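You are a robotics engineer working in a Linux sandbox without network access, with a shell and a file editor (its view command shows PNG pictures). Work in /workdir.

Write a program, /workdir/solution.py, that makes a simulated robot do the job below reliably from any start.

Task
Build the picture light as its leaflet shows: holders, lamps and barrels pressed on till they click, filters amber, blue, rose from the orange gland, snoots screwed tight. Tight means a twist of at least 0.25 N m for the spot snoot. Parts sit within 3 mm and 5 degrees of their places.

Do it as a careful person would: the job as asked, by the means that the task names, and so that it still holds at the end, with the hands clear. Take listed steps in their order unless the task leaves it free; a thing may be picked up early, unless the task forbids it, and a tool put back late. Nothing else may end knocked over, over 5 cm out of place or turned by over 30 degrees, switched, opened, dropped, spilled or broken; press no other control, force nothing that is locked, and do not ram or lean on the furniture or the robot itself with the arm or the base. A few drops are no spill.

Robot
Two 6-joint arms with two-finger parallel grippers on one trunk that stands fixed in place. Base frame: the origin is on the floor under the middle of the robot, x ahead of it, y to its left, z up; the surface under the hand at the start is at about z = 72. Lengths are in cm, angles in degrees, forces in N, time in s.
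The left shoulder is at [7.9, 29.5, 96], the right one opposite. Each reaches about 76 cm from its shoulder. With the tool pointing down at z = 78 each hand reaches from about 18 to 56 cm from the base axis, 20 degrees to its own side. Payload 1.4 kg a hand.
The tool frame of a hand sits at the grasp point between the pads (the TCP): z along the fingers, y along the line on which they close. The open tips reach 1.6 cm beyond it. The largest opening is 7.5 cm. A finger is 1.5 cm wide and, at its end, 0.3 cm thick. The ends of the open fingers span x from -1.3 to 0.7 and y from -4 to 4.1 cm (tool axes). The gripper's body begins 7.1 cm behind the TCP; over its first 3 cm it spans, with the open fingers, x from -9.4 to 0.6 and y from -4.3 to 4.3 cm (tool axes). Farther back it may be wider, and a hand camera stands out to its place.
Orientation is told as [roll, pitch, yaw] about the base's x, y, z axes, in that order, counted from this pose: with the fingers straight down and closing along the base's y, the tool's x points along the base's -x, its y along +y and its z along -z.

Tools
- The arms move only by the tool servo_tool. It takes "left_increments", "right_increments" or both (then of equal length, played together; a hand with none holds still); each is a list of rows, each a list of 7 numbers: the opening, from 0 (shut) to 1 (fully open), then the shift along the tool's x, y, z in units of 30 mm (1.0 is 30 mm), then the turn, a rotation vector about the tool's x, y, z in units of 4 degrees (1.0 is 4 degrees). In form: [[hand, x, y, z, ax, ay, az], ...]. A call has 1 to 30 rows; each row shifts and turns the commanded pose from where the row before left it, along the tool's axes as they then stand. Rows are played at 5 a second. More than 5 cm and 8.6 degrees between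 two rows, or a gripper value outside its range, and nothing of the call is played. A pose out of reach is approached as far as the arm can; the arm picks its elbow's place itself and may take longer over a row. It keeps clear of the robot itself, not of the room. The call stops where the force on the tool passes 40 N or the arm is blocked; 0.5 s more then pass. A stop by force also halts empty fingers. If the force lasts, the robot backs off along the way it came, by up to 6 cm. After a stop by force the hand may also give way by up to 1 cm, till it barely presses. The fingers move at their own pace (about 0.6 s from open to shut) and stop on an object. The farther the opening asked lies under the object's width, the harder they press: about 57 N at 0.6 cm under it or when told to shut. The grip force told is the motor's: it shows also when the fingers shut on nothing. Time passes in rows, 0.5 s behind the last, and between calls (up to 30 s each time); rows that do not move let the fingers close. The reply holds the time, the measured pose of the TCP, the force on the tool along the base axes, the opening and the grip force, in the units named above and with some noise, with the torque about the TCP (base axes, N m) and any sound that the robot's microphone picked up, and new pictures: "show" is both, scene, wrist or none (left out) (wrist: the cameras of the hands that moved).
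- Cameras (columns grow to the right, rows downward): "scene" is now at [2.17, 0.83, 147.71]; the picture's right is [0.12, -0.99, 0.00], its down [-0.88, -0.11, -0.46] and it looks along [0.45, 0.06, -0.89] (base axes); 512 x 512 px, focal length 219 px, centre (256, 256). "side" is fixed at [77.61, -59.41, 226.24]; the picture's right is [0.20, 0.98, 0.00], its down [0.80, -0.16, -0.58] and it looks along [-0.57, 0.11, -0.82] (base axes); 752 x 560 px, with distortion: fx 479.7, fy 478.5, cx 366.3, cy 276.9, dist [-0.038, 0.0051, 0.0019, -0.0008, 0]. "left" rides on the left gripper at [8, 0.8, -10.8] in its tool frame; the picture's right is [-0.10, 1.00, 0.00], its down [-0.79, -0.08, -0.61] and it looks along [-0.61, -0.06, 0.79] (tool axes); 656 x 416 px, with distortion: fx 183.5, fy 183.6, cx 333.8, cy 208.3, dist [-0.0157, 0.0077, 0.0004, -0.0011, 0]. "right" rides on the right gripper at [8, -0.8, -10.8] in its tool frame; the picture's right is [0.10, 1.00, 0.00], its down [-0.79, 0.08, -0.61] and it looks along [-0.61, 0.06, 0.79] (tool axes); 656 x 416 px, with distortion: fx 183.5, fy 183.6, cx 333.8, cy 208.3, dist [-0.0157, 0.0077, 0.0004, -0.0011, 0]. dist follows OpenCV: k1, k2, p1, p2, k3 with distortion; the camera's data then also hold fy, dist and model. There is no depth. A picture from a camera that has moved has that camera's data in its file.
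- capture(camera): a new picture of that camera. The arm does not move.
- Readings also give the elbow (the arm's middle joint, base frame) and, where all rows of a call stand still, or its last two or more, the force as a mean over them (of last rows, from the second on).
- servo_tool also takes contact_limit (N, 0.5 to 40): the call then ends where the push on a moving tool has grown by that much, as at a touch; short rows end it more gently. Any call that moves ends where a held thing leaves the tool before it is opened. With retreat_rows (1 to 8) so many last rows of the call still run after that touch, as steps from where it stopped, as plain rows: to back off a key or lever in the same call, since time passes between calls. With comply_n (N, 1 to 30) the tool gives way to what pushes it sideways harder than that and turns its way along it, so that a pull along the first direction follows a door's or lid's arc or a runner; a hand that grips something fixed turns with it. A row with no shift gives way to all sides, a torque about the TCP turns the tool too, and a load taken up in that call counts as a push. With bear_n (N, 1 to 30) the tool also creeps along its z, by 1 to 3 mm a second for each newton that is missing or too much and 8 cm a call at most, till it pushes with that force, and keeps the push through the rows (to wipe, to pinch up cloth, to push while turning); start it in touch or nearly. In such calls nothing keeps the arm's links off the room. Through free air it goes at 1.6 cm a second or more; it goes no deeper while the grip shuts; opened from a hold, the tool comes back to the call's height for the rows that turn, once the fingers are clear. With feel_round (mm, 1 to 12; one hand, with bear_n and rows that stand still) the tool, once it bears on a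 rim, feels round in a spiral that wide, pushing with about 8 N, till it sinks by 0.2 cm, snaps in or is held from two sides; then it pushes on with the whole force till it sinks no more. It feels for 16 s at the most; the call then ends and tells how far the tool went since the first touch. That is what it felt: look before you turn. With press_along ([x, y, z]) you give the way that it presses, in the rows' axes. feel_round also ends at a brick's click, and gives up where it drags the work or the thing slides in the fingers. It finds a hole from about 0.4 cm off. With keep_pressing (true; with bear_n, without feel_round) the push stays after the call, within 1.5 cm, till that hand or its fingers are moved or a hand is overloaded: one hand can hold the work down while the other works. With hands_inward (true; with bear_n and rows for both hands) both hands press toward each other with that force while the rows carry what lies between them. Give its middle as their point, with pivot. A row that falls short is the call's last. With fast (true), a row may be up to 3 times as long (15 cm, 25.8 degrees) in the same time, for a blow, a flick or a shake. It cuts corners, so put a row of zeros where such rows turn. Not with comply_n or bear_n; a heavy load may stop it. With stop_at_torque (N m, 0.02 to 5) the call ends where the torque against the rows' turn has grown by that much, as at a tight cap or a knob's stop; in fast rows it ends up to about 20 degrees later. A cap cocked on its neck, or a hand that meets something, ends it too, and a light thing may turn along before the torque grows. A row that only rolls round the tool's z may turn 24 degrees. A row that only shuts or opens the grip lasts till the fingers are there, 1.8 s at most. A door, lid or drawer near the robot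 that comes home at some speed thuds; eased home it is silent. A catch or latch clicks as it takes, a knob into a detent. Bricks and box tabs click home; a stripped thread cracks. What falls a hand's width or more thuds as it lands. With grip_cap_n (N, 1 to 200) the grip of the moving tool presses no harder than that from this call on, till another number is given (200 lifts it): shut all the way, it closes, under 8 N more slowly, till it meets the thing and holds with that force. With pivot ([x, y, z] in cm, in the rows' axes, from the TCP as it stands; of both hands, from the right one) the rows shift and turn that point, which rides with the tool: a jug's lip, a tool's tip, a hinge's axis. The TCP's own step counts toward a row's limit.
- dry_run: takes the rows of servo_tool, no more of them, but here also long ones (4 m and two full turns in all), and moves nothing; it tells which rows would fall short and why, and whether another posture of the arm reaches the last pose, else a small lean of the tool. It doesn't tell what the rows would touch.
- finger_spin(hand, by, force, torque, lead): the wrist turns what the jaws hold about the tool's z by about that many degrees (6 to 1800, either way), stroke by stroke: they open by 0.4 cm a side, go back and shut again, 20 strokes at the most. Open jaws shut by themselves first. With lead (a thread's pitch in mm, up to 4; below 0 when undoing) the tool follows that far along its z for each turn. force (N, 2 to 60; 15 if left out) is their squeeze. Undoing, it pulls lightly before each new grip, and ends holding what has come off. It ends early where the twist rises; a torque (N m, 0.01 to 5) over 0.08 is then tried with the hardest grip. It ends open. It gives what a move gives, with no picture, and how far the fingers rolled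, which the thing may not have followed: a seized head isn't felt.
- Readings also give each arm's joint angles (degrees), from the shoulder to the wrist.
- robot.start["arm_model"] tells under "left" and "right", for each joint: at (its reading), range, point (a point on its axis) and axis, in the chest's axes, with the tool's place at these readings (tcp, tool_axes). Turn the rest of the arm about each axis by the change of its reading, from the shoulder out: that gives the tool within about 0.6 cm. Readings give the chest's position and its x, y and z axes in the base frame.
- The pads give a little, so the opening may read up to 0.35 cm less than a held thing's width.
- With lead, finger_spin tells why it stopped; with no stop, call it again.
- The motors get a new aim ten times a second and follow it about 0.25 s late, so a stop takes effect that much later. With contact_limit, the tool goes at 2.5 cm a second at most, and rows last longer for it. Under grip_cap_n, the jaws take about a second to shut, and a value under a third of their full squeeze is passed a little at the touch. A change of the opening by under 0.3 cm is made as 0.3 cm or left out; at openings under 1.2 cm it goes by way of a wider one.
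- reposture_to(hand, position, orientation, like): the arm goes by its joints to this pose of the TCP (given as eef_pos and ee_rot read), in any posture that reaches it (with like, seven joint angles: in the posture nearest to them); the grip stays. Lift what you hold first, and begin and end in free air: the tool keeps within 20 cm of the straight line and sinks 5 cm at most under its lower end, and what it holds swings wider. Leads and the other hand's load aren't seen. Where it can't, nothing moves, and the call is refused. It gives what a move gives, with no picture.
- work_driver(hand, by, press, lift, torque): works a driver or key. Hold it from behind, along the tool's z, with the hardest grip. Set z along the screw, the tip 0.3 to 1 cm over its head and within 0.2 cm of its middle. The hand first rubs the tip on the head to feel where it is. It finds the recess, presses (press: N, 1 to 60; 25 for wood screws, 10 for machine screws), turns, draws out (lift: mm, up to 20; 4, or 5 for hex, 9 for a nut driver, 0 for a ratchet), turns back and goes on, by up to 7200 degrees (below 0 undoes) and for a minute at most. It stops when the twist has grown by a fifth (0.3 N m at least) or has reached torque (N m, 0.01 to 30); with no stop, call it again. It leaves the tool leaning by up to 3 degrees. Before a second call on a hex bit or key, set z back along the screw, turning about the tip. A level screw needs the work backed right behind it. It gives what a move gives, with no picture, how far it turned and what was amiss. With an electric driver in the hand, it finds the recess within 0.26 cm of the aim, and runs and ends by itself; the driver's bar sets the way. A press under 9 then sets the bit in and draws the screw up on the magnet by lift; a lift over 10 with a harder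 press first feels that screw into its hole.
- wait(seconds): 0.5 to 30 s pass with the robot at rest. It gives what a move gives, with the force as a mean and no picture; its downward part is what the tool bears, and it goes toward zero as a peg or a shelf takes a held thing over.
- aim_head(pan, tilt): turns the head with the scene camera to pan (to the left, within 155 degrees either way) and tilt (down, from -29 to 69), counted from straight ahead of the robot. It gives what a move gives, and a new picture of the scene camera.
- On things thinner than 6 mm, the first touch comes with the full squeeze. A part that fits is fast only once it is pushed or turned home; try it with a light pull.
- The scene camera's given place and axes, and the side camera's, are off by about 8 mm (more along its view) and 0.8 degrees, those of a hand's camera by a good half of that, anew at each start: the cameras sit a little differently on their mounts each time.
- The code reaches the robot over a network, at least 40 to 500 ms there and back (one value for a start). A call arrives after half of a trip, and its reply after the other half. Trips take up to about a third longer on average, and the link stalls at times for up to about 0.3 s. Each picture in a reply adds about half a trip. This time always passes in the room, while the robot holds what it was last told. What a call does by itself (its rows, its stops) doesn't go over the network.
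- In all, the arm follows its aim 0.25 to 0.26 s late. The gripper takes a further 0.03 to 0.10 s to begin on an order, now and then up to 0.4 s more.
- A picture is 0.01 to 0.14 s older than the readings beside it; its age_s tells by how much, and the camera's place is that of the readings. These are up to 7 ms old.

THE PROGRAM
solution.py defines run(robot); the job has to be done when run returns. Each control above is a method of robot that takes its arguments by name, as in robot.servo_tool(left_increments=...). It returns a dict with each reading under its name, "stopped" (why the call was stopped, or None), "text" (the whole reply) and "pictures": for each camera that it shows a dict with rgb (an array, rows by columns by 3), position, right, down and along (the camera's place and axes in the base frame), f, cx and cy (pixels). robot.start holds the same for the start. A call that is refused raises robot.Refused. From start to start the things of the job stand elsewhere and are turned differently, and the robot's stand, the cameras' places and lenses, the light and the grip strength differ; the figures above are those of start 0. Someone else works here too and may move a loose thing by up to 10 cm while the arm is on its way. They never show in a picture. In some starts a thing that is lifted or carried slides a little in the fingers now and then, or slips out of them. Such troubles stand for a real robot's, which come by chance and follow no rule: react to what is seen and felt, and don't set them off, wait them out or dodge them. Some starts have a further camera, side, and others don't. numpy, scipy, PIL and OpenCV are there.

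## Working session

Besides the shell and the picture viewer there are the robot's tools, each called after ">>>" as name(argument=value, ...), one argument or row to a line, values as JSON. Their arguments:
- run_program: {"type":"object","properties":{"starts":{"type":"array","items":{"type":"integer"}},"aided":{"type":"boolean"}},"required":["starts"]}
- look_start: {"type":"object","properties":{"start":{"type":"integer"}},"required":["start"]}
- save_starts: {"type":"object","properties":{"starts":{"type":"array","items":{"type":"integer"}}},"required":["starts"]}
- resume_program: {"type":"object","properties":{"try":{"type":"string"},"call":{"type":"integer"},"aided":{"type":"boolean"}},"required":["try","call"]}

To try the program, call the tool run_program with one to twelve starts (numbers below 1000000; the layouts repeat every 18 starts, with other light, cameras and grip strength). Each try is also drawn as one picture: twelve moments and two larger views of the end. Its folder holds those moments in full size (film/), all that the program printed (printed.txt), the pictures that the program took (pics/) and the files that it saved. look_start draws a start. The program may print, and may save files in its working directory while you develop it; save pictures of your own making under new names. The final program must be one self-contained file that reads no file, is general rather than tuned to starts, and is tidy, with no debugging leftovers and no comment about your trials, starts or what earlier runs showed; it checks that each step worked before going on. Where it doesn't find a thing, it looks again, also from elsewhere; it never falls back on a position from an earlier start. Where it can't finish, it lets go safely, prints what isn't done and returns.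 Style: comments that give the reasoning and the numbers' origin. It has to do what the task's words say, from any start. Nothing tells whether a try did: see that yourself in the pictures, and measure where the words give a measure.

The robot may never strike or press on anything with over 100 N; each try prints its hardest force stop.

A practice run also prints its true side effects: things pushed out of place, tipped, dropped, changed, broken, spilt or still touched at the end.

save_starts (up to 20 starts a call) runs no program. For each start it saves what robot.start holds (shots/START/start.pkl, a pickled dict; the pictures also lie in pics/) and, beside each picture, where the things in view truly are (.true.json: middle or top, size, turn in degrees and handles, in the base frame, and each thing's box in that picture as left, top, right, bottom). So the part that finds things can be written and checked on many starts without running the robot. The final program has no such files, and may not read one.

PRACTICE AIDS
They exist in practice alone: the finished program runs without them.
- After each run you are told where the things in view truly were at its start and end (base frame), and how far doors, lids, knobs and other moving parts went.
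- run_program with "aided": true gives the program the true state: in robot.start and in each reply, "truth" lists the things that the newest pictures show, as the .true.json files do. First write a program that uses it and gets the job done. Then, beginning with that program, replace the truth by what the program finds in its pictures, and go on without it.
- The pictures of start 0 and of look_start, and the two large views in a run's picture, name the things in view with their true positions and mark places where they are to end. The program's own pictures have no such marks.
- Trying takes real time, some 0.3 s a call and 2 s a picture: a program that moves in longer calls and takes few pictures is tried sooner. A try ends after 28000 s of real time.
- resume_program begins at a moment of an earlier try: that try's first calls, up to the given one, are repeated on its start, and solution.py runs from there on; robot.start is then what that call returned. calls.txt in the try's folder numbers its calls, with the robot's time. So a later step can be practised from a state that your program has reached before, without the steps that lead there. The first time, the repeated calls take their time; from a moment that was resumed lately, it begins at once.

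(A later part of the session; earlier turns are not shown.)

```bash
cd /workdir; cat dev/src/75_mount.py dev/src/77_screw.py dev/src/80_survey.py
```

```text
# ---------------------------------------------------------------------------
# Mounting a part
# ---------------------------------------------------------------------------

class Search:
    """Where a socket may truly be, from where it seems to be, judged by how deep each try sank."""

    CELL = 0.04

    def __init__(self, moving, fixed, entry, sightline, free):
        steps = np.arange(-110, 111) * self.CELL
        ground = entry[:3, 3] + np.stack(np.meshgrid(steps, steps, [0], indexing="ij"), -1).reshape(-1, 3)

        def heights(things, side):
            eye = entry[:3, 3] + 2000 * side * Z
            rays = unit(ground - eye)
            return np.clip(2000 * side + cast(eye, rays, things)[0] * rays[:, 2], -9, 9).reshape(len(steps), -1)

        # Chamfers and the play of the stack forgive about one cell on each side.
        top, under = cv2.erode(heights(fixed, 1), np.ones((3, 3))), heights(moving, -1)
        under[:30] = under[-30:] = under[:, :30] = under[:, -30:] = 9
        rows, columns = np.nonzero(under < 1.2)
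        self.sinks = np.array([[np.min(under[rows, columns] - top[rows + i, columns + j], initial=free)
                                for j in range(-30, 31)] for i in range(-30, 31)])
        self.sunk = self.sinks.max()  # less than `free` where the fingers meet the rim before
        self.offsets = np.stack(np.meshgrid(*[steps[95:-95]] * 3, indexing="ij"), -1)
        # A picture tells least of the distance along its line of sight.
        along = self.offsets @ sightline
        across = np.linalg.norm(self.offsets - along[..., None] * sightline, axis=-1)
        self.belief = (1 + (along / 0.4)**2 + (across / 0.17)**2)**-4.0

    def best(self):
        """The offset at which the part is likeliest to go in."""
        chances = fftconvolve(self.belief.sum(2), cv2.GaussianBlur(1.0 * (self.sinks > self.sunk - 0.05), (0, 0), 1.5), "same")
        height = np.average(self.offsets[..., 2], weights=self.belief)
        return np.r_[self.offsets[np.unravel_index(chances.argmax(), chances.shape)][0, :2], height]

    def learn(self, reached):
        """Take in where the part came to rest; gives the chance that this is in the socket."""
        beside = reached - self.offsets
        rows, columns = np.moveaxis(np.clip(np.round(beside[..., :2] / self.CELL).astype(int) + 30, 0, 60), -1, 0)
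        surprise = np.minimum(-beside[..., 2], self.sunk) - self.sinks[rows, columns]
        self.belief *= 0.03 + cv2.GaussianBlur(np.exp(-0.5 * (surprise / 0.07)**2), (0, 0), 1.2)
        self.inside = cv2.dilate(1.0 * (self.sinks[rows, columns] > self.sunk - 0.05), np.ones((3, 3))) * (surprise > -0.1)
        return np.average(self.inside, weights=self.belief)

    def refute(self):
        """Take in that the last try was not in the socket after all."""
        self.belief *= 1 - 0.85 * self.inside


class Mounting:
    """Brings the part that an arm holds into its socket and fixes it there.

    The fits leave about half a millimetre, but a joint that starts to slide jumps by half a
    degree, which is 4 mm for the shoulder. So the large joints only bring the part near. The
    wrist, backed off and returned, sets it over the socket; the shoulder alone then lowers it.
    """

    def __init__(self, bench, arm, slot, spin):
        self.bench, self.arm, self.slot, self.spin = bench, arm, slot, spin
        self.kind, self.stack = arm.held.kind, list(bench.stations[slot].values())
        self.offset, self.clicks = np.zeros(6), arm.clicks

    @property
    def seat(self):
        return seat_of(self.bench, self.kind, self.slot) @ pose(rotation=turn(2, self.spin))

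    @property
    def entry(self):
        return nudged(tilted(self.arm, self.kind, shifted(self.seat, KINDS[self.kind].entry * Z)), self.offset)

    @property
    def part(self):
        return self.arm.tool @ self.arm.held.grip

    @property
    def depth(self):
        return self.entry[2, 3] - self.part[2, 3]

    def joints_for(self, frame):
        return backward(self.arm.base, frame @ inverse(self.arm.held.grip))

    def sight(self):
        """Measure the part, the hand and the socket in one picture."""
        bench, held, view = self.bench, self.arm.held, self.arm.view()
        stand_up(bench)
        if not see_held(bench, view):
            raise Trouble(f"the {held.kind} does not show in the fingers")
        share = fit_camera(view, [bench.bar], [*bench.scene(), held])[0]
        held.frame = view.tool @ held.grip
        self.arm.trust(view)
        if self.stack:
            # A holder has some degrees of play in its slot, and all on it sways with it.
            q = fit_things([view], self.stack, [*bench.scene(), held], (0.12, 0.12, 0.04, 1.5, 1.5, 1.5),
                       (6, 4, 3, 2, 1.5), self.stack[0].frame @ pose(0.6 * Z))
            note("stack", round(q, 2), to_vector(self.stack[0].frame[:3, :3] @ seat_of(bench, "holder", self.slot)[:3, :3].T), self.stack[0].frame[:3, 3] - seat_of(bench, "holder", self.slot)[:3, 3])
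        note("bar", round(share, 2))
        if share < 0.3:
            raise Trouble("the bar is not where it was")
        self.sightline = unit(held.middle - view.eye)

    def lowering(self, height=0.0):
        """The joints' turns that bring the part to this height over its entry, by shoulder and wrist.

        Also gives where it would land by the shoulder alone (x, y, z and turn, from the entry),
        and the slopes of these four by the joints.
        """
        part, entry = self.part, shifted(self.entry, height * Z)
        slopes = jacobian(self.arm.base, self.arm.joints, part[:3, 3])[[0, 1, 2, 5]]
        wanted = np.r_[entry[:3, 3] - part[:3, 3], to_vector(entry[:3, :3] @ part[:3, :3].T)[2] * (self.kind in KEYED)]
        free = [1, 3, 4, 5] if self.kind in KEYED else [1, 3, 4]
        turns = np.zeros(6)
        turns[free] = np.linalg.solve(slopes[:len(free), free], wanted[:len(free)])
        return turns, slopes[:, 1] * wanted[2] / slopes[2, 1] - wanted, slopes

    def set_wrist(self, height=0.0, tolerance=0.07):
        arm = self.arm
        for _ in range(4):
            turns, landing, slopes = self.lowering(height)
            if np.hypot(*landing[:2]) < tolerance and abs(landing[3]) < 0.8:
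                return
            sideways = np.linalg.norm(slopes[:2] - np.outer(slopes[:2, 1], slopes[2] / slopes[2, 1]), axis=0)
            needed = np.r_[0, 0, 0, (np.abs(turns) * sideways > 0.6 * tolerance)[3:5], abs(landing[3]) > 0.7]
            way = needed * np.where(slopes[2] > 0, -1, 1)  # backing off then lifts the part
            goal = arm.state.joints + needed * turns
            arm.send([goal - 1.6 * way, goal - 1.6 * way, goal + way * arm.lags], 2)
            arm.lags += 0.3 * needed * (np.clip(way * arm.state.lag, 0.4, 1.1) - arm.lags)

    def swing(self, height):
        """Bring the part to this height over its entry by the shoulder alone."""
        change = np.eye(6)[1] * (self.depth + height) / self.lowering()[2][2, 1]
        change += FRICTION * np.sign(change)
        self.arm.send([self.arm.state.joints + share * change for share in (0.5, 0.7, 0.85, 1)], 2)

    def hover(self, height):
        """Come down to this height over the entry, on the arc that the shoulder will follow."""
        joints = self.joints_for(self.entry)
        joints[1] += height / jacobian(self.arm.base, joints, self.entry[:3, 3])[2, 1]
        above = backward(self.arm.base, shifted(forward(self.arm.base, joints), 1.5 * Z))
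        self.arm.follow([above, joints], 1.0, rest=2)

    def approach(self):
        """Bring the part over its socket; gives the search for that, and a height that is clear of it."""
        arm = self.arm
        # A lamp stands in the way of its barrel, which must first be set right over it.
        proud = [part for part in self.stack if (self.kind, part.kind) == ("barrel", "lamp")]
        go_above(self.bench, arm, self.entry @ inverse(arm.held.grip), 7 if proud else 4)
        self.sight()
        if proud:
            arm.follow([self.joints_for(shifted(self.entry, 4.4 * Z))], 1.0, rest=2)
            self.set_wrist(-self.depth, 0.15)
        hand = Thing("hand", self.entry @ inverse(arm.held.grip), hand_solids(arm.state.width)[:2])
        search = Search([arm.held.at(self.entry), hand], [self.bench.bar, *(part for part in self.stack if part not in proud)],
                        self.entry, self.sightline, 0.3 if self.kind in CLICKING else 0.42)
        note("hover", round(0.55 - search.sinks[22:-22, 22:-22].min(), 2), "sunk", search.sunk, "in-area mm2", 0.16 * np.sum(search.sinks >= search.sunk - 0.05), search.best())
        return search, 0.55 - search.sinks[22:-22, 22:-22].min()

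    def enter(self, fix=True):
        """Try the part on its socket till it is in, each time where that is now likeliest."""
        fix = fix and self.kind in CLICKING
        search, height = self.approach()
        self.hover(height)
        self.set_wrist(tolerance=0.12)
        for attempt in range(24):
            if attempt % 4 == 0:
                self.sight()
            self.offset = np.r_[search.best(), 0, 0, (self.kind in KEYED) * min(attempt / 2, 5) * np.sin(2.4 * attempt)]
            self.set_wrist()
            self.swing(-0.45 - search.sunk)
            reached = self.part[:3, 3] - self.entry[:3, 3] + self.offset[:3]
            chance = search.learn(reached)
            note("peck", attempt, "aim", 10 * self.offset[:3], "reached", 10 * reached, "chance", round(chance, 2), truth_near(self.arm.reply, self.seat[:3, 3], 1.5, self.kind))
            # A press that brings no click does no harm, so it is tried on a small chance.
            if chance < (0.2 if fix else 0.8):
                self.swing(height + 0.2)
                if self.depth < -0.3:
                    continue  # else it sticks, as it does only in its socket
            self.straighten()
            if not fix or self.press():
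                return
            search.refute()
            self.hover(height)
            if self.depth > KINDS[self.kind].entry - 0.3:
                return  # it stays down against the pull, so it has caught unheard
        raise Trouble(f"the {self.kind} does not find its socket")

    def straighten(self):
        """Tip the part upright about its lower end, which a light push keeps in the socket."""
        for _ in range(2):
            part = self.part
            tilt = np.degrees(np.cross(part[:3, 2], Z))
            if np.linalg.norm(tilt) > 1:
                path = [self.joints_for(nudged(part, np.r_[0, 0, 0, share * tilt])) for share in np.linspace(0.2, 1, 5)]
                self.arm.follow(path, 1.0, push=6)
                note("straight", np.degrees(np.cross(self.part[:3, 2], Z)), self.part[:3, 3] - self.seat[:3, 3], self.arm.state.force)

    def press(self):
        """Push straight down, harder and harder, till the part clicks."""
        arm = self.arm
        anchor, per_newton = arm.state.joints, arm.lead(arm.joints, self.part[:3, 3], 1.0)
        force = 6
        for goal in (14, 22, 28, 33, 37):
            arm.send(anchor + np.outer(np.linspace(force, goal, 4)[1:], per_newton), 2)
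            force = goal
            note("press", goal, self.part[:3, 3] - self.seat[:3, 3], arm.state.force, arm.clicks > self.clicks)
            if arm.clicks > self.clicks:
                break
        arm.send(anchor + np.outer(np.linspace(force, 2, 5)[1:], per_newton), 2)
        note("unloaded", self.part[:3, 3] - self.seat[:3, 3], arm.state.force)
        return arm.clicks > self.clicks


class Screwing:
    """Turns a snoot that sits on its barrel till it is tight.

    Its thread is right-handed and three turns long. A far snoot is reached only with the hand
    leaning, so the strokes go about the snoot's axis and not about the tool's.
    """

    HOLD = KINDS["snoot"].hold
    OPENING = HOLD.width + 1.4
    TIGHT = 0.38  # N m over the twist of free turning: the 0.25 asked, and more than the reading's error

    def __init__(self, bench, slot):
        self.bench, self.snoot, self.free_twists = bench, bench.stations[slot]["snoot"], [0.09]
        stand_up(bench)
        swings, options = np.arange(-130, 131, 10), []
        for self.arm in bench.arms:
            for self.lean in range(-30, 51, 5):
                costs = cramp(bench, self.arm, self.tools(swings), self.OPENING, bench.stations[slot].values())
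                # Long strokes are quicker. Their last 10 degrees are kept for drawing tight.
                options += [(costs[low:high + 1].max() + 30 / (high - low - 1), self.arm, self.lean, swings[high], swings[low + 1])
                            for low in range(len(swings)) for high in range(low + 3, min(low + 14, len(swings)))]
        cost, self.arm, self.lean, self.first, self.last = min(options, key=lambda option: option[0])
        note("sweep", round(cost, 1), self.arm.side, self.lean, self.first, self.last)
        if cost == np.inf:
            raise Trouble("no hand has room to turn the snoot")

    @property
    def outward(self):
        return heading(self.snoot.frame[:3, 3] - self.arm.base[:3, 3])

    @property
    def swing(self):
        return wrapped(heading(self.arm.tool[:3, 1]) - 90 - self.outward)

    @property
    def twist(self):
        """What resists the turn about the snoot's axis, in N m."""
        state, lever = self.arm.state, self.arm.tool[:3, 3] - self.snoot.frame[:3, 3]
        return state.torque[2] + np.cross(lever, state.force)[2] / 100

    def tools(self, swings):
        return pose(self.snoot.frame[:3, 3] + 0.15 * Z) @ inverse(grip_at(self.HOLD, self.lean, self.outward + swings))

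    def swing_to(self, goal, pace, **options):
        """Take the hand round the snoot, `pace` degrees a row."""
        swings = np.linspace(self.swing, goal, int(abs(goal - self.swing) / 7.5) + 2)[1:]
        self.arm.follow(list(backward(self.arm.base, self.tools(swings))), pace / 2, rest=2, **options)

    def grasp_at(self, swing):
        if self.arm.state.grip > 5:
            self.arm.grip(self.OPENING)
        self.swing_to(swing, 8)
        self.arm.grip(0)
        if abs(self.arm.state.width - self.HOLD.width) > 0.4:
            raise Trouble("the fingers did not close on the snoot")

    def draw_tight(self):
        """Turn on in small steps, and tell whether the twist comes."""
        twists = []
        for goal in self.swing - 1.5 * np.arange(1, 8):
            self.swing_to(goal, 1.5, push=5)
            twists.append(self.twist - np.median(self.free_twists))
            if min(twists[-2:]) > self.TIGHT and len(twists) > 1:
                break
        note("draw", np.round(twists, 2), tr(self.arm, self.snoot.frame[:3, 3]))
        # Where the barrel turns along in its holder first, the twist stays lower.
        return np.mean(twists[-2:]) > 0.28

    def stroke(self):
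        """One stroke clockwise. Tells whether the snoot then holds."""
        self.grasp_at(self.first)
        start, holds = self.swing, False
        while not holds and self.swing > self.last + 4:
            try:
                # A stop comes 0.25 s late, so the last half turn goes slowly.
                self.swing_to(self.last, 8 if self.snoot.turned + start - self.last < 950 else 2, push=5, stop_at_torque=0.2)
                self.free_twists.append(self.twist)
                break
            except Trouble:
                holds = self.draw_tight()
        self.snoot.turned += start - self.swing
        note("stroke", round(self.snoot.turned), round(self.twist, 2), self.arm.state.force, tr(self.arm, self.snoot.frame[:3, 3]))
        return holds

    def undo(self):
        while self.snoot.turned > -60:
            self.grasp_at(self.last)
            self.swing_to(self.first, 8, stop_at_torque=0.8)
            self.snoot.turned -= self.first - self.last

    def tighten(self):
        """Tells whether the snoot came tight; if not, it is left loose on its barrel."""
        arm, holds = self.arm, False
        arm.opening = FULL_OPENING
        go_above(self.bench, arm, self.tools(self.first), APPROACH)
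        look_round(self.bench, arm)
        reach_for(arm, self.tools(self.first))
        while not holds and self.snoot.turned < 1700:
            holds = self.stroke()
        if holds and self.snoot.turned < 800:  # it has jammed askew
            self.undo()
            holds = False
        self.snoot.fast = holds
        self.swing_to(self.swing + 1, 1)
        let_go(arm)
        return holds

# ---------------------------------------------------------------------------
# The first look at the bench
# ---------------------------------------------------------------------------

# Place, lean and yaw of the left hand (mirrored for the right). Together they show all
# that lies in reach, and they bend each joint differently, which tells the offsets apart.
FIRST_LOOKS = [(30, 30, 92, 0, 10), (40, 28, 93, 15, -55), (33, 16, 90, -5, -80), (30, 8, 93, 5, -15), (41, 4, 91, 25, 25)]

# Places on the board (to the hand's side, ahead) with lean and yaw; the last two are for the boxes to the right.
OVERVIEW = [(5, -7, 0, 20), (5, 12, 15, 20), (22, 12, 15, 0), (22, -7, 0, -20), (40, -7, 0, 0), (40, 14, 15, 0),
            (52, 12, 10, -20), (52, -6, 0, -30)]


def calibrate(bench):
    """Find the bar and the board, and the arms' errors. Returns the pictures taken."""
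    for arm in bench.arms:
        arm.forget_aim()
    # Till more is known, keep 10 cm over the table and off whatever stands to the far left.
    bench.around = [Thing("unseen", pose(), [block(200, 200, 60, 82, UNKNOWN), block(200, 40, 60, 102, UNKNOWN, at=(0, 66))])]
    views = []
    for further in (0, 6, -4):
        for arm in bench.arms:
            for x, y, z, lean, yaw in FIRST_LOOKS:
                tool = leaning(arm, np.array([x + further, y * arm.outward, z]), lean + 2 * further, yaw * arm.outward)
                try:
                    bench.travel(arm, backward(arm.base, tool))
                    views.append(arm.view())
                except Trouble:
                    continue
        if bench.calibration.begin(views):
            return views
    raise Trouble("the bar was not found")


def overview(bench, aslant=0):
    """Pictures down on the whole board and its ends, one by one."""
    for arm in bench.arms[::-1]:
        for aside, ahead, lean, yaw in OVERVIEW[:6 if arm.side == "left" else 8]:
            target = apply(bench.board.frame, np.array([[-aside * arm.outward, ahead, 0]]))[0]
            view = bench.look_at(arm, target, 27, lean, yaw * arm.outward + aslant)
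            if view:
                yield view


def survey(bench, views):
    """Add an overview to the pictures, and improve the calibration by it."""
    bench.around = [*surroundings(bench.board), Thing("unseen", bench.board.frame, [block(130, 40, 0, 8.5, UNKNOWN)])]
    for view in overview(bench):
        views.append(view)
        bench.calibration.refine(views, (5, 3, 2), [bench.bar, bench.board])
    bench.calibration.refine(views, (2, 1.5), [bench.bar, bench.board])
    bench.around = surroundings(bench.board)
```

```bash
cd /workdir; cat dev/src/82_find.py dev/src/90_main.py
```

```text
# ---------------------------------------------------------------------------
# Finding the parts, however they lie
# ---------------------------------------------------------------------------

# Where, within some 3 cm, the things next to the board's right end stand in its frame.
NEIGHBOURS = {"feeder": (59, 13, 0), "stamp": (54.5, -2.5, 0), "pastels": (54.5, -13.5, 0)}
# A true part's edges match by 0.55 to 0.9. A wrong guess's stay under 0.5, or under 0.6 where
# another part lies.
FOUND, SURE = 0.53, 0.62


def floor_under(bench, points):
    """The height of the table, the board or a rack at these places."""
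    eye = np.array([40, 0, 5000.0])
    rays = unit(points.reshape(-1, 3) - eye)
    return (eye[2] + cast(eye, rays, [bench.table, bench.board])[0] * rays[:, 2]).reshape(points.shape[:-1])


def best_views(views, point, count):
    """The views that show this point best: near, and clear of the picture's border and the hand."""
    def shows(view):
        corners = point + 3 * np.array([X, -X, Y, -Y, Z])
        return (view.inside(view.pixels(corners), 4).all()
                and np.isinf(cast(view.eye, unit(corners - view.eye), [view.hand])[0]).mean() > 0.7)

    return list(islice(filter(shows, sorted(views, key=lambda view: np.linalg.norm(view.eye - point))), count))


def best_guesses(views, guesses, others, shifts):
    """Each guessed thing at the shift that suits it best, with its score; the best first."""
    scored = []
    for guess in guesses:
        scores = edge_match(views, guess, others, shifts)
        scored.append((scores.max(), guess.at(shifted(guess.frame, shifts[scores.argmax()]))))
    return sorted(scored, key=lambda pair: -pair[0])


def find_neighbours(bench, views):
    for kind, place in NEIGHBOURS.items():
        guesses = [Thing(kind, bench.board.frame @ pose(place, turn(2, yaw))) for yaw in range(-9, 10, 3)]
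        near, others = best_views(views, guesses[0].middle, 4), [Thing("desk", bench.board.frame), *bench.scene()]
        score, thing = best_guesses(near, guesses, others, lattice(4, 0.2))[0]
        note("neighbour", kind, round(score, 2), (inverse(bench.board.frame) @ thing.frame)[:2, 3])
        bench.neighbours.append(thing if score > 0.3 else guesses[3])


def find_gland(bench, views):
    """The slots' numbers, counted from the orange gland."""
    scores = []
    for yaw in (0, 180):
        gland = Thing("gland", bench.bar.frame @ pose(rotation=turn(2, yaw)))
        scores.append(edge_match(best_views(views, gland.middle, 8), gland, bench.scene(), lattice(0.3, 0.1)).max())
    note("gland", np.round(scores, 2))
    if max(scores) < min(scores) + 0.2:
        raise Trouble("the orange gland does not show")
    return [0, 1, 2] if scores[0] > scores[1] else [2, 1, 0]


def novelty(view, things):
    """For every other pixel: 1 where something hides the floor, 0 where not, nan where none is expected."""
    tones = view.tones[::2, ::2]
    pixels = 2.0 * np.stack(np.meshgrid(*map(np.arange, tones.shape[1::-1])), -1).reshape(-1, 2)
    paints = cast(view.eye, view.rays(pixels), [*things, view.hand])[1].reshape(tones.shape[:2])
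    result = np.full(paints.shape, np.nan, np.float32)
    for paint, likes in {WOOD: [WOOD], RACK: [RACK], TABLE: [TABLE, MAT], MAT: [TABLE, MAT]}.items():
        usual = [np.median(tones[paints == like], 0) for like in likes if np.sum(paints == like) > 100]
        if usual:
            change = tones[paints == paint] - np.array(usual)[:, None]
            light = change.mean(-1)
            # Shadows may halve the light, but they keep the hue.
            hue = np.linalg.norm(change - light[..., None], axis=-1)
            result[paints == paint] = np.clip(np.max([hue / 0.1, light / 0.2, -light / 0.35], 0).min(0) - 1, 0, 1)
    return result


def candidates(bench, views, near=None):
    """Places where the floor is hidden from all sides by something unknown, the clearest first."""
    local = np.stack(np.meshgrid(np.arange(-47, 57, 0.5), np.arange(-24, 25, 0.5), [0], indexing="ij"), -1)[:, :, 0]
    ground = apply(bench.board.frame, local)
    ground[..., 2] = floor_under(bench, ground)
    points = np.concatenate([ground + height * Z for height in (0.8, 1.8, 3, 4.2)])
    votes, weights = np.zeros((2, *points.shape[:2]))
    things = [Thing("desk", bench.board.frame), *bench.scene(bench.table)]
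    for view in views:
        pixels = view.pixels(points)
        values = cv2.remap(novelty(view, things), (pixels / 2).astype(np.float32), None, cv2.INTER_LINEAR)
        weight = (view.inside(pixels, 2) & np.isfinite(values)) * (30 / np.linalg.norm(points - view.eye, axis=-1))**2
        votes, weights = votes + weight * np.nan_to_num(values), weights + weight
    shares = np.max([cv2.GaussianBlur(layer, (0, 0), 1.8) for layer in np.split(votes / (weights + 0.2), 4)], 0)
    # A part is a blob of a few cm, where the table's edge is a line and clutter a field.
    shares -= 0.7 * np.maximum(*(cv2.morphologyEx(shares, cv2.MORPH_OPEN, np.ones(size)) for size in ((25, 1), (1, 25))))
    shares *= clearance((ground + 1.5 * Z)[..., None, :], bench.scene(bench.table, bench.board)) > 1
    shares *= near is None or np.linalg.norm(ground[..., :2] - near[:2], axis=-1) < 15
    places = []
    while shares.max() > 0.17:
        cell = np.unravel_index(shares.argmax(), shares.shape)
        places.append(ground[cell])
        shares = shares * (np.linalg.norm(ground - ground[cell], axis=-1) > 3.5)
    return places


def attitudes(kind, toppled):
    """The poses in which a part may lie over the origin: standing, or also toppled or half off the board."""
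    rests = [(tilt, roll) for tilt, roll, _ in RESTS[kind]] + [(20, 0)] * (kind not in KEYED)
    poses = []
    for tilt, roll in rests if toppled else rests[:1]:
        step = 360 if tilt % 180 == 0 and kind != "holder" else 45 if tilt == 20 else 15
        for direction in np.arange(0, 180 if tilt % 180 == 0 else 360, step):
            poses.append(pose(rotation=turn(2, direction)) @ resting(kind, tilt, roll))
    return poses


def laid_flat(bench, part):
    """The part's pose in the nearest of its ways to rest on a level floor."""
    axis, middle = part.frame[:3, 2], part.middle
    miss = min((tilt - angle_between(axis, Z) for tilt, _, _ in RESTS[part.kind]), key=abs)
    frame = pose(middle, from_vector(miss * unit(np.cross(Z, axis)))) @ pose(-middle) @ part.frame
    corners = apply(frame, part.corners)
    floors = floor_under(bench, corners[corners[:, 2] < corners[:, 2].min() + 0.3])
    return shifted(frame, (np.percentile(floors, 70) - corners[:, 2].min()) * Z)


def tipped(bench, part, frame):
    """The part's pose when it stands with one side on a step of the floor and the other below it."""
    points = outline(part.solids, 0.25)
    for _ in range(3):
        middle, corners = part.at(frame).middle, apply(frame, points)
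        floors, levers = floor_under(bench, corners), corners[:, :2] - middle[:2]
        # The lowest place for its weight, put a little to the low side, with no corner under the floor.
        downhill = -unit((floors - floors.mean()) @ levers)
        rise, *slopes = linprog([1, *(0.8 * downhill)], -np.c_[np.ones(len(levers)), levers], corners[:, 2] - floors,
                                bounds=[(None, None), (-0.3, 0.3), (-0.3, 0.3)]).x
        frame = pose(middle + rise * Z, from_vector(np.degrees([slopes[1], -slopes[0], 0]))) @ pose(-middle) @ frame
    return frame


def settle(bench, views, part, others):
    """Fit the part to the views, by preference in a pose that the floor explains. Returns its score."""
    fit_things(views, [part], others, (0.5, 0.5, 0.3, 6, 6, 8), (4, 3, 2, 1.5))
    guesses = [part.at(laid_flat(bench, part))]
    standing = abs(guesses[0].frame[2, 2]) > 0.9
    if standing and part.kind not in KEYED:
        frame = tipped(bench, part, guesses[0].frame)
        guesses += [part.at(frame)] * int(abs(frame[2, 2]) < 0.99)
    for guess in guesses:
        fit_things(views, [guess], others, LYING[:2] + (0.1,) + LYING[3:], (4, 3, 2, 1.5))
    # A picture may be off by 2 mm. An outline tells little of a standing part's tilt.
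    guesses = [part, *(guess for guess in guesses if np.linalg.norm(guess.middle - part.middle) < 1)]
    scores = np.array([edge_match(views, guess, others, lattice(0.2, 0.1), apart=True)[0] for guess in guesses])
    scores[1:] += 0.12 if standing else 0.04
    part.frame = guesses[scores.argmax()].frame
    return scores.max() - (0.12 if standing else 0.04) * (scores.argmax() > 0)


def identify(bench, views, place, toppled, hints=()):
    """The missing part that fits best near this place, and how well."""
    views, others = best_views(views, place + 2 * Z, 6), [Thing("desk", bench.board.frame), *bench.scene()]
    shifts = lattice(2.7 if toppled else 2, 0.225)
    floors = np.unique(floor_under(bench, place + shifts).round(1))
    shifts = np.concatenate([shifts + (floor - place[2]) * Z for floor in floors])
    guesses = [Thing(kind, shifted(attitude, place), FAR_SHAPES[kind])
               for kind in set(bench.missing) for attitude in attitudes(kind, toppled)]
    best = best_guesses(views[:3], guesses, others, shifts)[:5 if toppled else 2]
    parts = [*hints, *(part for score, part in best if score > 0.3)]
    fits = [(settle(bench, views, part, others), part) for part in parts if len(views) > 1]
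    return max((fit for fit in fits if clearance(fit[1].middle[None], bench.scene(bench.board)) > 0.8),
               key=lambda fit: fit[0], default=(0, None))


def fitted(bench, views):
    views = list(filter(None, views))
    for view in views:
        fit_camera(view, [bench.bar, bench.board], bench.scene())
    return views


def views_of(bench, place, distance):
    """Pictures of the place from three sides, by the nearer free hand."""
    arm = min(bench.arms, key=lambda arm: np.linalg.norm(place - arm.base[:3, 3]) + 100 * bool(arm.held))
    out = heading(place - arm.base[:3, 3])
    return fitted(bench, (bench.look_at(arm, place, distance, lean, out + yaw) for lean, yaw in ((0, -70), (25, 0), (0, 70))))


def find_parts(bench, views, near=None):
    """Add to the loose parts those of the missing ones that these views lead to."""
    for place in candidates(bench, views, near):
        score, part = identify(bench, views, place, False)
        if score > SURE and angle_between(part.frame[:3, 2], Z) < 2:
            bench.loose.append(Thing(part.kind, part.frame))
    # What does not plainly stand upright is looked at from close by.
    places, looked = candidates(bench, views, near)[:48] if bench.missing else [], []
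    for first in range(0, len(places), 6):
        guesses = [identify(bench, views, place, True) for place in places[first:first + 6]]
        for score, guess in sorted(guesses, key=lambda fit: -fit[0]):
            if score < 0.47 or not bench.missing or clearance(guess.middle[None], bench.loose + looked) < 0.8:
                continue
            place = np.r_[guess.middle[:2], floor_under(bench, guess.middle)]
            hints = [guess.at(guess.frame)] * (guess.kind in bench.missing)
            close, part = identify(bench, views_of(bench, guess.middle, 19) + views, place, True, hints)
            note("lying?", place, round(score, 2), guess.kind, round(close, 2), part and (part.kind, int(angle_between(part.frame[:3, 2], Z))))
            looked.append(guess)
            if close > FOUND:
                bench.loose.append(Thing(part.kind, part.frame))


def on_socket(bench, views, kind, slot):
    """A part of this kind as it would lie on or in its socket, and how well the views show it there."""
    guesses = [Thing(kind, shifted(seat_of(bench, kind, slot), share * KINDS[kind].entry * Z)) for share in (0, 0.5, 1)]
    part = best_guesses(views, guesses, bench.scene(), lattice(1, 0.1))[0][1]
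    fit_things(views, [part], bench.scene(), (0.3, 0.3, 0.3, 3, 3, 3), (3, 2, 1.5))
    return edge_match(views, part, bench.scene(), lattice(0.1, 0.1), apart=True)[0], part


def find_again(bench, kind, slots, aslant):
    """Look for a missing part: first round its last known place, then everywhere."""
    count, near = bench.missing.count(kind), bench.last_place
    if near is not None:
        views = views_of(bench, np.r_[near[:2], BOARD_TOP + 3], 27)
        for slot in slots:
            score, part = on_socket(bench, views, kind, slot)
            note("on socket?", slot, round(score, 2))
            if score > SURE and kind in bench.missing:
                bench.loose.append(part)
        find_parts(bench, views, near)
    if bench.missing.count(kind) == count:
        find_parts(bench, fitted(bench, overview(bench, aslant)))


# ---------------------------------------------------------------------------
# The job
# ---------------------------------------------------------------------------

EASY = 4  # up to this cost, no better way is looked for


def back_off(bench):
    """After trouble: learn whether the hands still hold their parts, and raise them."""
    for arm in bench.arms:
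        arm.failed, arm.task = arm.failed + [arm.task] * (arm.task is not None), None
        if arm.held and abs(arm.state.width - arm.held.hold.width) > 0.5:
            bench.last_place, arm.held = arm.tool[:3, 3], None
        if not arm.held and arm.state.grip > 5:
            arm.grip(arm.state.width + 2)
        if arm_room(arm, arm.joints, arm.state.width, bench.scene(), enough=6) < 5:
            with suppress(Trouble):
                arm.follow(arm.line_to(shifted(arm.tool, APPROACH * Z)), 1.0, contact_limit=25)


class Stage:
    """One step of the leaflet: a part of this kind goes on at each of the slots."""

    def __init__(self, bench, kind, slots):
        self.bench, self.kind, self.all_slots = bench, kind, slots
        self.plan, self.spare, self.troubles = None, {}, 0

    @property
    def slots(self):
        return [slot for slot in self.all_slots if self.kind not in self.bench.stations[slot]]

    @property
    def unfinished(self):
        stations = self.bench.stations
        return [slot for slot in self.all_slots if slot in self.slots or not stations[slot][self.kind].fast]

    def fetch(self, plan):
        """Take up the part of this plan."""
        cost, arm, hold, grip = plan.first_grasp()
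        if cost > EASY:
            plan.allow_stops()
            cost, arm, hold, grip = plan.first_grasp()
        note("FETCH", self.kind, plan.part.middle, "tilt", int(angle_between(plan.part.frame[:3, 2], Z)), "slot", plan.slot, arm.side, "cost", round(cost, 1), "lean", lean_of(grip).round(), "width", hold.width)
        if cost == np.inf:
            self.bench.loose.remove(plan.part)
            self.bench.last_place = plan.part.middle
            raise Trouble(f"no hand can get at the {self.kind}")
        self.plan = plan
        # A part that is found at its place again and again is there, though it shows badly.
        take(self.bench, arm, plan.part, hold, grip, 0.42 - 0.04 * self.troubles)

    def choose(self):
        """Share out the parts among the slots, and begin with the easiest."""
        parts = [part for part in self.bench.loose if part.kind == self.kind]
        plans = [{slot: Plan(self.bench, part, slot) for slot in self.slots} for part in parts]
        costs = [{slot: min(plan.first_grasp()[0], 12) for slot, plan in own.items()} for own in plans]
        totals = {slots: sum(own[slot] for own, slot in zip(costs, slots)) for slots in permutations(self.slots, len(parts))}
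        best = min(totals, key=totals.get)
        k = min(range(len(parts)), key=lambda k: costs[k][best[k]])
        self.spare = {slot: min(total for slots, total in totals.items() if slots[k] == slot) - costs[k][slot]
                      for slot in self.slots}
        return plans[k][best[k]]

    def best_seat(self, arm, keyed):
        """The cost, slot and turn with which the held part is best mounted, minding the other parts."""
        seats = [(*(values[0] for values in seat_costs(self.bench, arm, self.kind, slot, arm.held.grip[None], keyed)), slot)
                 for slot in self.slots]
        return min(seats, key=lambda seat: seat[0] + self.spare[seat[2]])

    def set_aside(self, arm, limit=np.inf):
        """Put the held part down, unless that costs more than the limit."""
        cost, frame = self.plan.best_stop(arm)
        note("stop?", round(cost, 1), round(limit, 1), frame[:3, 3], int(angle_between(frame[:3, 2], Z)))
        if cost < limit:
            put_down(self.bench, arm, frame)
        return cost < limit

    def deliver(self, arm):
        """Mount the held part, or put it down where it can be taken better."""
        bench, part = self.bench, arm.held
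        cost, spin, slot = self.best_seat(arm, self.kind == "holder")
        cost = cost if part.hold is self.plan.hold and part.tries < 2 else np.inf
        if cost > EASY and self.set_aside(arm, cost):
            return
        if cost == np.inf:
            raise Trouble(f"the {self.kind} can be neither mounted nor put down")
        part.tries += 1
        if self.kind == "lamp":
            see_plug(bench, arm)
            if self.best_seat(arm, True)[0] > cost + STANDING_BY:
                # With its pins in a holder's slot it stands safely, to be taken from another side.
                mounting = Mounting(bench, arm, slot, spin)
                mounting.enter(fix=False)
                part.frame = shifted(mounting.seat, KINDS["lamp"].entry * Z)
                bench.loose.append(part)
                let_go(arm)
                return
            cost, spin, slot = self.best_seat(arm, True)
        note("MOUNT", self.kind, slot, "cost", round(cost, 1), "spin", spin)
        mounting = Mounting(bench, arm, slot, spin)
        mounting.enter()
        part.frame, part.fast, part.turned = mounting.seat, self.kind in CLICKING, 0
        bench.stations[slot][self.kind] = part
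        let_go(arm)

    def finish(self, slot):
        """Screw a snoot tight, or see that a filter lies in its barrel; if not, it is mounted anew."""
        bench, station = self.bench, self.bench.stations[slot]
        if self.kind == "snoot":
            if not Screwing(bench, slot).tighten():
                bench.loose.append(station.pop("snoot"))
                raise Trouble("the snoot did not take its thread")
            return
        views = views_of(bench, station[self.kind].middle, 17)
        del station[self.kind]
        fit_things(views, list(station.values()), bench.scene(), (0.12, 0.12, 0.04, 1.5, 1.5, 1.5), (4, 3, 2, 1.5),
                   station["holder"].frame @ pose(0.6 * Z))
        score, part = on_socket(bench, views, self.kind, slot)
        off = inverse(station["barrel"].frame @ pose(FILTER.seat * Z)) @ part.frame
        note("filter", round(score, 2), off[:3, 3], angle_between(off[:3, 2], Z).round(1))
        part.fast = score > FOUND and np.linalg.norm(off[:3, 3]) < 0.25 and angle_between(off[:3, 2], Z) < 4
        if part.fast:
            station[self.kind] = part
            return
        bench.loose += [part] * int(score > FOUND)
        bench.last_place = part.middle
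        raise Trouble(f"the {self.kind} filter does not lie in its barrel")

    def step(self):
        bench = self.bench
        holding = [arm for arm in bench.arms if arm.held]
        placed = [slot for slot in self.unfinished if slot not in self.slots]
        if holding:
            self.deliver(holding[0])
        elif placed:
            self.finish(placed[0])
        elif self.kind in bench.missing and (bench.last_place is not None or bench.missing.count(self.kind) == len(self.slots)):
            find_again(bench, self.kind, self.slots, (0, 40, -40)[self.troubles % 3])
            bench.last_place = None
            if bench.missing.count(self.kind) == len(self.slots):
                raise Trouble(f"no {self.kind} was found")
        else:
            self.fetch(self.choose())

    def carry_out(self):
        for _ in range(20 * len(self.all_slots)):
            if not self.unfinished or self.troubles > 3 + 2 * len(self.all_slots):
                break
            try:
                self.step()
            except Trouble as trouble:
                note("TROUBLE", trouble)
                self.troubles += 1
                back_off(self.bench)
            after_step(self)
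        return not self.unfinished


def clear_behind(bench):
    """Bring forward the parts that the growing light would put out of reach."""
    def ease(part):
        hold = KINDS[part.kind].hold
        return handling(bench, part, part.frame[None], grips_of(part.kind, hold), hold).min()

    for part in [part for part in bench.loose if part.kind != "holder"]:
        now = ease(part)
        for slot, station in enumerate(bench.stations):
            for kind in list(KINDS)[:list(KINDS).index(part.kind) + 1]:
                station[kind] = Thing(kind, seat_of(bench, kind, slot))
        later = ease(part)
        bench.stations = [{}, {}, {}]
        if later > max(now + 2, EASY):
            stage = Stage(bench, part.kind, [])
            try:
                stage.fetch(Plan(bench, part, None))
            except Trouble:
                back_off(bench)
            empty_hands(stage)


def empty_hands(stage):
    """Put down what a hand holds: at a good place if that works, else wherever it comes to rest."""
    for arm in stage.bench.arms:
        for _ in range(3):
            try:
                if arm.held:
                    stage.set_aside(arm)
            except Trouble:
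                back_off(stage.bench)


def prepare(bench):
    """Find everything; returns the leaflet's steps."""
    TAG[0] = "cal"
    views = calibrate(bench)
    TAG[0] = "survey"
    survey(bench, views)
    TAG[0] = "close"; pickle.dump(bench.calibration.numbers, open("cal.pkl", "wb"))
    order = find_gland(bench, views)
    find_neighbours(bench, views)
    find_parts(bench, views)
    if bench.missing:
        find_parts(bench, fitted(bench, overview(bench, 40)) + views)
    TAG[0] = None; compare(bench); checkpoint("found", order)
    return order


def stages_for(bench, order):
    return [Stage(bench, kind, [order[FILTERS.index(kind)]] if kind in FILTERS else order) for kind in KINDS]
```

```bash
cd /workdir; cat dev/xdo.py dev/xpick.py dev/xbase.py; cat dev/t37.py; cat dev/lib.py
```

```text
def fetch1(B,kind,slot):
    G=holds(kind);best=[]
    for p in B.loose:
        if p.kind==kind and p.frame[2,2]>.99:
            pl=Plan(B,p,slot,G);c=pl.picks();best.append((c.min(),len(best),pl,*np.unravel_index(c.argmin(),c.shape)))
    c,_,pl,k,g=min(best);arm=B.arms[k];p=pl.part;note('FETCH',kind,arm.side,p.frame[:3,3],'cost',round(c,1),'lean',lean_of(G[g]))
    arm.opening=pick_opening(kind);B.travel(arm,backward(arm.base,shifted(p.frame@inverse(G[g]),APPROACH*Z)))
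    v=look_round(B,arm);f=p.frame.copy();q=fit_things([v],[p],B.scene(),LYING[:5]+(LYING[5] if kind in KEYED else .01,),(8,6,4,3,2,1.5));note('seen',round(q,2),p.frame[:3,3]-f[:3,3],to_vector(p.frame[:3,:3]@f[:3,:3].T))
    take(B,arm,p,G[g])
    if kind=='lamp': see_plug(B,arm)
    c,t=seat_costs(B,arm,kind,slot,p.grip[None]);note('seat cost',c,t)
    return Mounting(B,arm,slot,t[0])
def done(B,M):
    p=M.arm.held;p.frame=M.seat;B.stations[M.slot][p.kind]=p;let_go(M.arm);r=M.arm.robot.capture(camera=M.arm.side);note('TRUTH',truth_near(r,p.frame[:3,3]))
def tr(arm,c):
    r=arm.reply;o=''
    for t in r.get('truth',[]):
        if t['name']=='ceiling bar' or (NAMES.get(t['name']) in('snoot','barrel','holder') and np.hypot(*(np.array(t['centre'][:2])-c[:2]))<2): o+=' %s%.1f y%.0f'%(t['name'][-3:],t['centre'][2],t['yaw'])
    return o
def about(c,deg,tool): return pose(c)@pose(rotation=turn(2,deg))@pose(-c)@tool
def twist(arm,c):
    s=arm.state;return s.torque[2]+np.cross(arm.tool[:3,3]-c,s.force)[2]/100
def truth_all(B):
    T={}
    for e in LOG:
        for t in e['rep'].get('truth',[]): T[(t['name'],tuple(np.round(np.array(t['centre'])/1.5)))]=t
    T=list(T.values());b=[t for t in T if t['name']=='ceiling bar'][-1]
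    M=B.bar.frame@pose(rotation=turn(2,180*(b['yaw']>0)))@inverse(pose([*b['centre'][:2],BOARD_TOP],turn(2,b['yaw']))@pose([.9,0,0]))
    return [(NAMES[t['name']],apply(M,np.array([t['centre']]))[0],t.get('tilt') or 0,t['yaw']) for t in T if t['name'] in NAMES]
def compare(B):
    T=truth_all(B);o=[]
    for p in B.loose:
        k,c,t,y=min(T,key=lambda t:np.linalg.norm(t[1]-p.middle));e=np.linalg.norm(c-p.middle);dt=angle_between(p.frame[:3,2],Z)-t
        if k!=p.kind or e>.4 or abs(dt)>2 or t>5: o.append('%s%s t%d e%.1f dt%.0f'%('' if k==p.kind else 'WRONG ',p.kind,t,e,dt))
    note('RESULT',' | '.join(o),'MISSING',B.missing)
STOP=[None]
def after_step(stage):
    B=stage.bench;n=sum(p.fast for p in B.built)
    if not any(a.held for a in B.arms) and n!=getattr(B,'nck',0):
        B.nck=n;checkpoint('n%d'%n,B.order)
def job(robot,B,order,upto=7):
    if order is None: order=prepare(B)
    B.order=order
    if not B.built: clear_behind(B)
    for st in stages_for(B,order)[:upto]:
        if not st.carry_out(): note('GAVE UP',st.kind);empty_hands(st);return
    for a in B.arms: B.clear_away(a)
    note('ALL DONE')
Bench.last_place=None;Arm.clicks=0
Arm.task=None;Arm.failed=[]

import pickle,sys,os,time
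np.set_printoptions(precision=2,suppress=True,linewidth=200)
ROBOT=[None]
class Pk(pickle.Pickler):
    def persistent_id(s,o):
        if o is not None and o is ROBOT[0]: return 'robot'
        if type(o) is list:
            for k,v in SHAPES.items():
                if o is v: return 'S:'+k
        if isinstance(o,type) and globals().get(o.__name__) is o and o.__name__!='Rotation': return o.__name__
class Upk(pickle.Unpickler):
    def persistent_load(s,n): return ROBOT[0] if n=='robot' else SHAPES[n[2:]] if n[:2]=='S:' else globals()[n]
def dump(o,f):
    with open(f,'wb') as h: Pk(h).dump(o)
def undump(f): return Upk(open(f,'rb')).load()
LOG=[];BENCH=[None];TAG=[None];CALL0=[0];NOW=[0.]
def note(*a): print('[%d %.0fs]'%(CALL0[0]+len(LOG)-1,NOW[0]),*a,file=OUT[0],flush=True)
OUT=[sys.stdout]
class Spy:
    def __init__(s,r): s.r=r;s.start=r.start;s.Refused=r.Refused;LOG.append(dict(fn='start',kw={},rep=dict(r.start),aim={},tag=None))
    def __getattr__(s,n):
        if n.startswith('__'): raise AttributeError(n)
        def f(**kw):
            rep=getattr(s.r,n)(**kw);B=BENCH[0];NOW[0]=rep.get('time_s',NOW[0])
            LOG.append(dict(fn=n,kw=kw,rep=dict(rep),aim={a.side:None if a.aim is None else a.aim.copy() for a in B.arms} if B else {},tag=TAG[0]))
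            if n=='capture' and B:
                LOG[-1]['state']=dict(base={a.side:a.base.copy() for a in B.arms},errors={a.side:a.errors.copy() for a in B.arms},held={a.side:(a.held.kind,a.held.grip.copy()) for a in B.arms if a.held},
                    things=[(t.kind,t.frame.copy()) for t in B.scene(B.table)],nbuilt=len(B.built))
            for l in rep['text'].split('\n'):
                if n!='dry_run' and l.strip() and not l.startswith(('left','right','chest','head','time_s','picture','taken','stops so far')): note('  |',n,l[:300])
            return rep
        return f
def checkpoint(name,state=None):
    n=CALL0[0]+len(LOG)-1;dump((n,BENCH[0],state),name+'.ck');note('CHECKPOINT',name,'call',n)
_Bench=Bench.__init__
def _init(s,robot): _Bench(s,robot);BENCH[0]=s
Bench.__init__=_init
_run=globals().get('run')
def run(robot):
    OUT[0]=open('out.txt','w');t0=time.time()
    robot=ROBOT[0]=Spy(robot);state=None
    try:
        if 'main' not in globals(): return _run(robot)
        if RESUME:
            CALL0[0],B,state=undump('/workdir/runs/'+RESUME+'.ck');BENCH[0]=B
            for a in B.arms: a.read(robot.start)
        else: B=Bench(robot)
        main(robot,B,state)
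    except Exception:
        import traceback;traceback.print_exc(file=OUT[0])
    finally: note('real',round(time.time()-t0),'cpu',round(time.process_time()));pickle.dump(LOG,open('log.pkl','wb'));OUT[0].flush()
RESUME=None
NAMES={'lamp holder':'holder','spot lamp':'lamp','spot barrel':'barrel','spot snoot':'snoot','rose filter':'rose','blue filter':'blue','amber filter':'amber'}
def truth_parts(B):
    T={}
    for e in LOG:
        for t in e['rep'].get('truth',[]): T[(t['name'],tuple(t['centre']))]=t
    T=list(T.values());b=[t for t in T if t['name']=='ceiling bar'][0];P=[]
    M=B.bar.frame@pose(rotation=turn(2,180*(b['yaw']>0)))@inverse(pose([*b['centre'][:2],BOARD_TOP],turn(2,b['yaw']))@pose([.9,0,0]))
    for t in T:
        if t['name'] in NAMES:
            p=Thing(NAMES[t['name']],pose(rotation=turn(2,t['yaw'])@turn(0,t['tilt'] or 0)));p.frame=M@shifted(p.frame,np.array(t['centre'])-p.middle);P.append(p)
            if not t['tilt']: p.frame[2,3]=BOARD_TOP
    return P
def truth_near(rep,at,r=3.5,kind=None):
    return ' '.join('%s%s y%.0f t%s'%(t['name'][-6:],t['centre'],t['yaw'],t.get('tilt')) for t in rep.get('truth',[]) if 'yaw' in t and ((t['name']=='ceiling bar' and not kind) or np.hypot(*(np.array(t['centre'][:2])-at[:2]))<r) and (not kind or NAMES.get(t['name']) in (kind,KINDS[kind].socket)))
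exec(open('/workdir/dev/off.py').read())
import re,collections
from scipy.optimize import least_squares
D=sum([pickle.load(open('/workdir/runs/036_start%d/probe.pkl'%n,'rb')) for n in(0,3,18)],[])
pickle.dump(D,open('/workdir/dev/probe.pkl','wb'))
print([d[3][:330] for d in D if 'fall short' in d[3]][1])
print(collections.Counter(m for d in D for m in set(re.findall(r'row \d+: ([a-z\' ]+)',d[3]))).most_common(5))
import glob,os,sys,pickle
_d='/workdir/dev/src'
for _f in sorted(glob.glob(_d+'/*.py')): exec(compile(open(_f).read(),_f,'exec'))
exec(open('/workdir/dev/xpick.py').read())
note=lambda *a:None
def overlay(view,things,others=(),scale=3,crop=None,found=None,label=None):
    im=cv2.resize(view.rgb[...,::-1],None,fx=scale,fy=scale,interpolation=cv2.INTER_CUBIC)
    def dot(p,c):
        for x,y in (p+.5)*scale-.5: cv2.circle(im,(int(round(x*4)),int(round(y*4))),3,c,-1,cv2.LINE_8,2)
    for t in things:
        oth=[o for o in list(things)+list(others) if o is not t]
        if t.kind=='hand':
            for s in t.solids:
                for a,b in s.edge_ends: dot(np.clip(view.pixels(apply(t.frame,np.linspace(a,b,25))),-9,999),(255,255,0))
            continue
        p,n,c=Edges.expected(view,t,oth,3.0)
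        dot(view.pixels(apply(t.frame,p)),(0,255,0))
    for e in found or []: dot(e.targets,(0,0,255))
    if crop is not None:
        x0,y0,x1,y1=[int(c) for c in crop];P=300*scale
        im=cv2.copyMakeBorder(im,P,P,P,P,0)[P+y0*scale:P+y1*scale,P+x0*scale:P+x1*scale].copy()
    cv2.putText(im,str(getattr(view,'i','')) if label is None else label,(3,12),0,.45,(0,255,255))
    return im
def sheet(ims,cols,out='/workdir/dev/m.png'):
    h=max(i.shape[0] for i in ims);w=max(i.shape[1] for i in ims)
    W=np.zeros((h*((len(ims)+cols-1)//cols),w*cols,3),np.uint8)
    for k,i in enumerate(ims): W[k//cols*h:k//cols*h+i.shape[0],k%cols*w:k%cols*w+i.shape[1]]=i
    cv2.imwrite(out,W)
def load(run,tags=None):
    log=pickle.load(open(run+'/log.pkl','rb'))
    arms={s:ArmModel(s,log[0]['rep']) for s in('left','right')};V=[];last=None
    for i,e in enumerate(log):
        if 'left_eef_pos' in e['rep']: last=e
        if (tags is None or e.get('tag') in tags):
            for side,c in e['rep'].get('pictures',{}).items():
                if side in arms:
                    v=View(arms[side],c,State(side,arms[side].given_base,last['rep'],last['aim'].get(side)));v.i=i;v.last=last;v.entry=e;V.append(v)
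    return log,arms,V
def loadcal(run,tags=('cal','survey')):
    log,arms,V=load(run,tags);C=Calibration([arms['left'],arms['right']]);f=run+'/cal2.pkl'
    if not os.path.exists(f):
        x=pickle.load(open(run+'/cal.pkl','rb'))
        if len(x)==30:
            W=load(run,('cal','survey'))[2]
            for v in W: v.arm=arms[v.arm.side]
            C.begin([v for v in W if v.entry['tag']=='cal']);[v.place() for v in W];print(C.refine(W,(7,5,4,3,2,2,1.5),[C.bar,C.board]));x=C.numbers
        pickle.dump(x,open(f,'wb'))
    C.numbers=pickle.load(open(f,'rb'));C.cameras([],C.numbers);C.bar.frame,C.board.frame=flat_pose(C.numbers[36:39]),flat_pose(C.numbers[39:])
    for v in V:v.place()
    return log,C,V
def captures(run,start=None):
    """views of an experiment, each with .things and .held as the program had them before the picture"""
    run='/workdir/runs/'+run;log=pickle.load(open(run+'/log.pkl','rb'));st=pickle.load(open('/workdir/runs/'+start+'/log.pkl','rb'))[0]['rep'] if start else log[0]['rep'];V=[];last=None
    for i,e in enumerate(log):
        if 'left_eef_pos' in e['rep']: last=e
        if 'state' in e:
            side=e['kw']['camera'];S=e['state'];a=ArmModel(side,st);a.adopt(S['errors'][side]);a.base=S['base'][side]
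            v=View(a,e['rep']['pictures'][side],State(side,a.given_base,last['rep'],last['aim'].get(side)));v.i=i;v.entry=e;v.things=[Thing(k,f) for k,f in S['things']];v.held=a.held=None
            if side in S['held']: k,g=S['held'][side];v.held=a.held=Thing(k,v.tool@g);v.held.grip=g
            v.built=v.things[2:2+S['nbuilt']];V.append(v)
    return V
def around(v,p,r=45): c=v.pixels(np.array([p]))[0];return (c[0]-r,c[1]-r,c[0]+r,c[1]+r)
```

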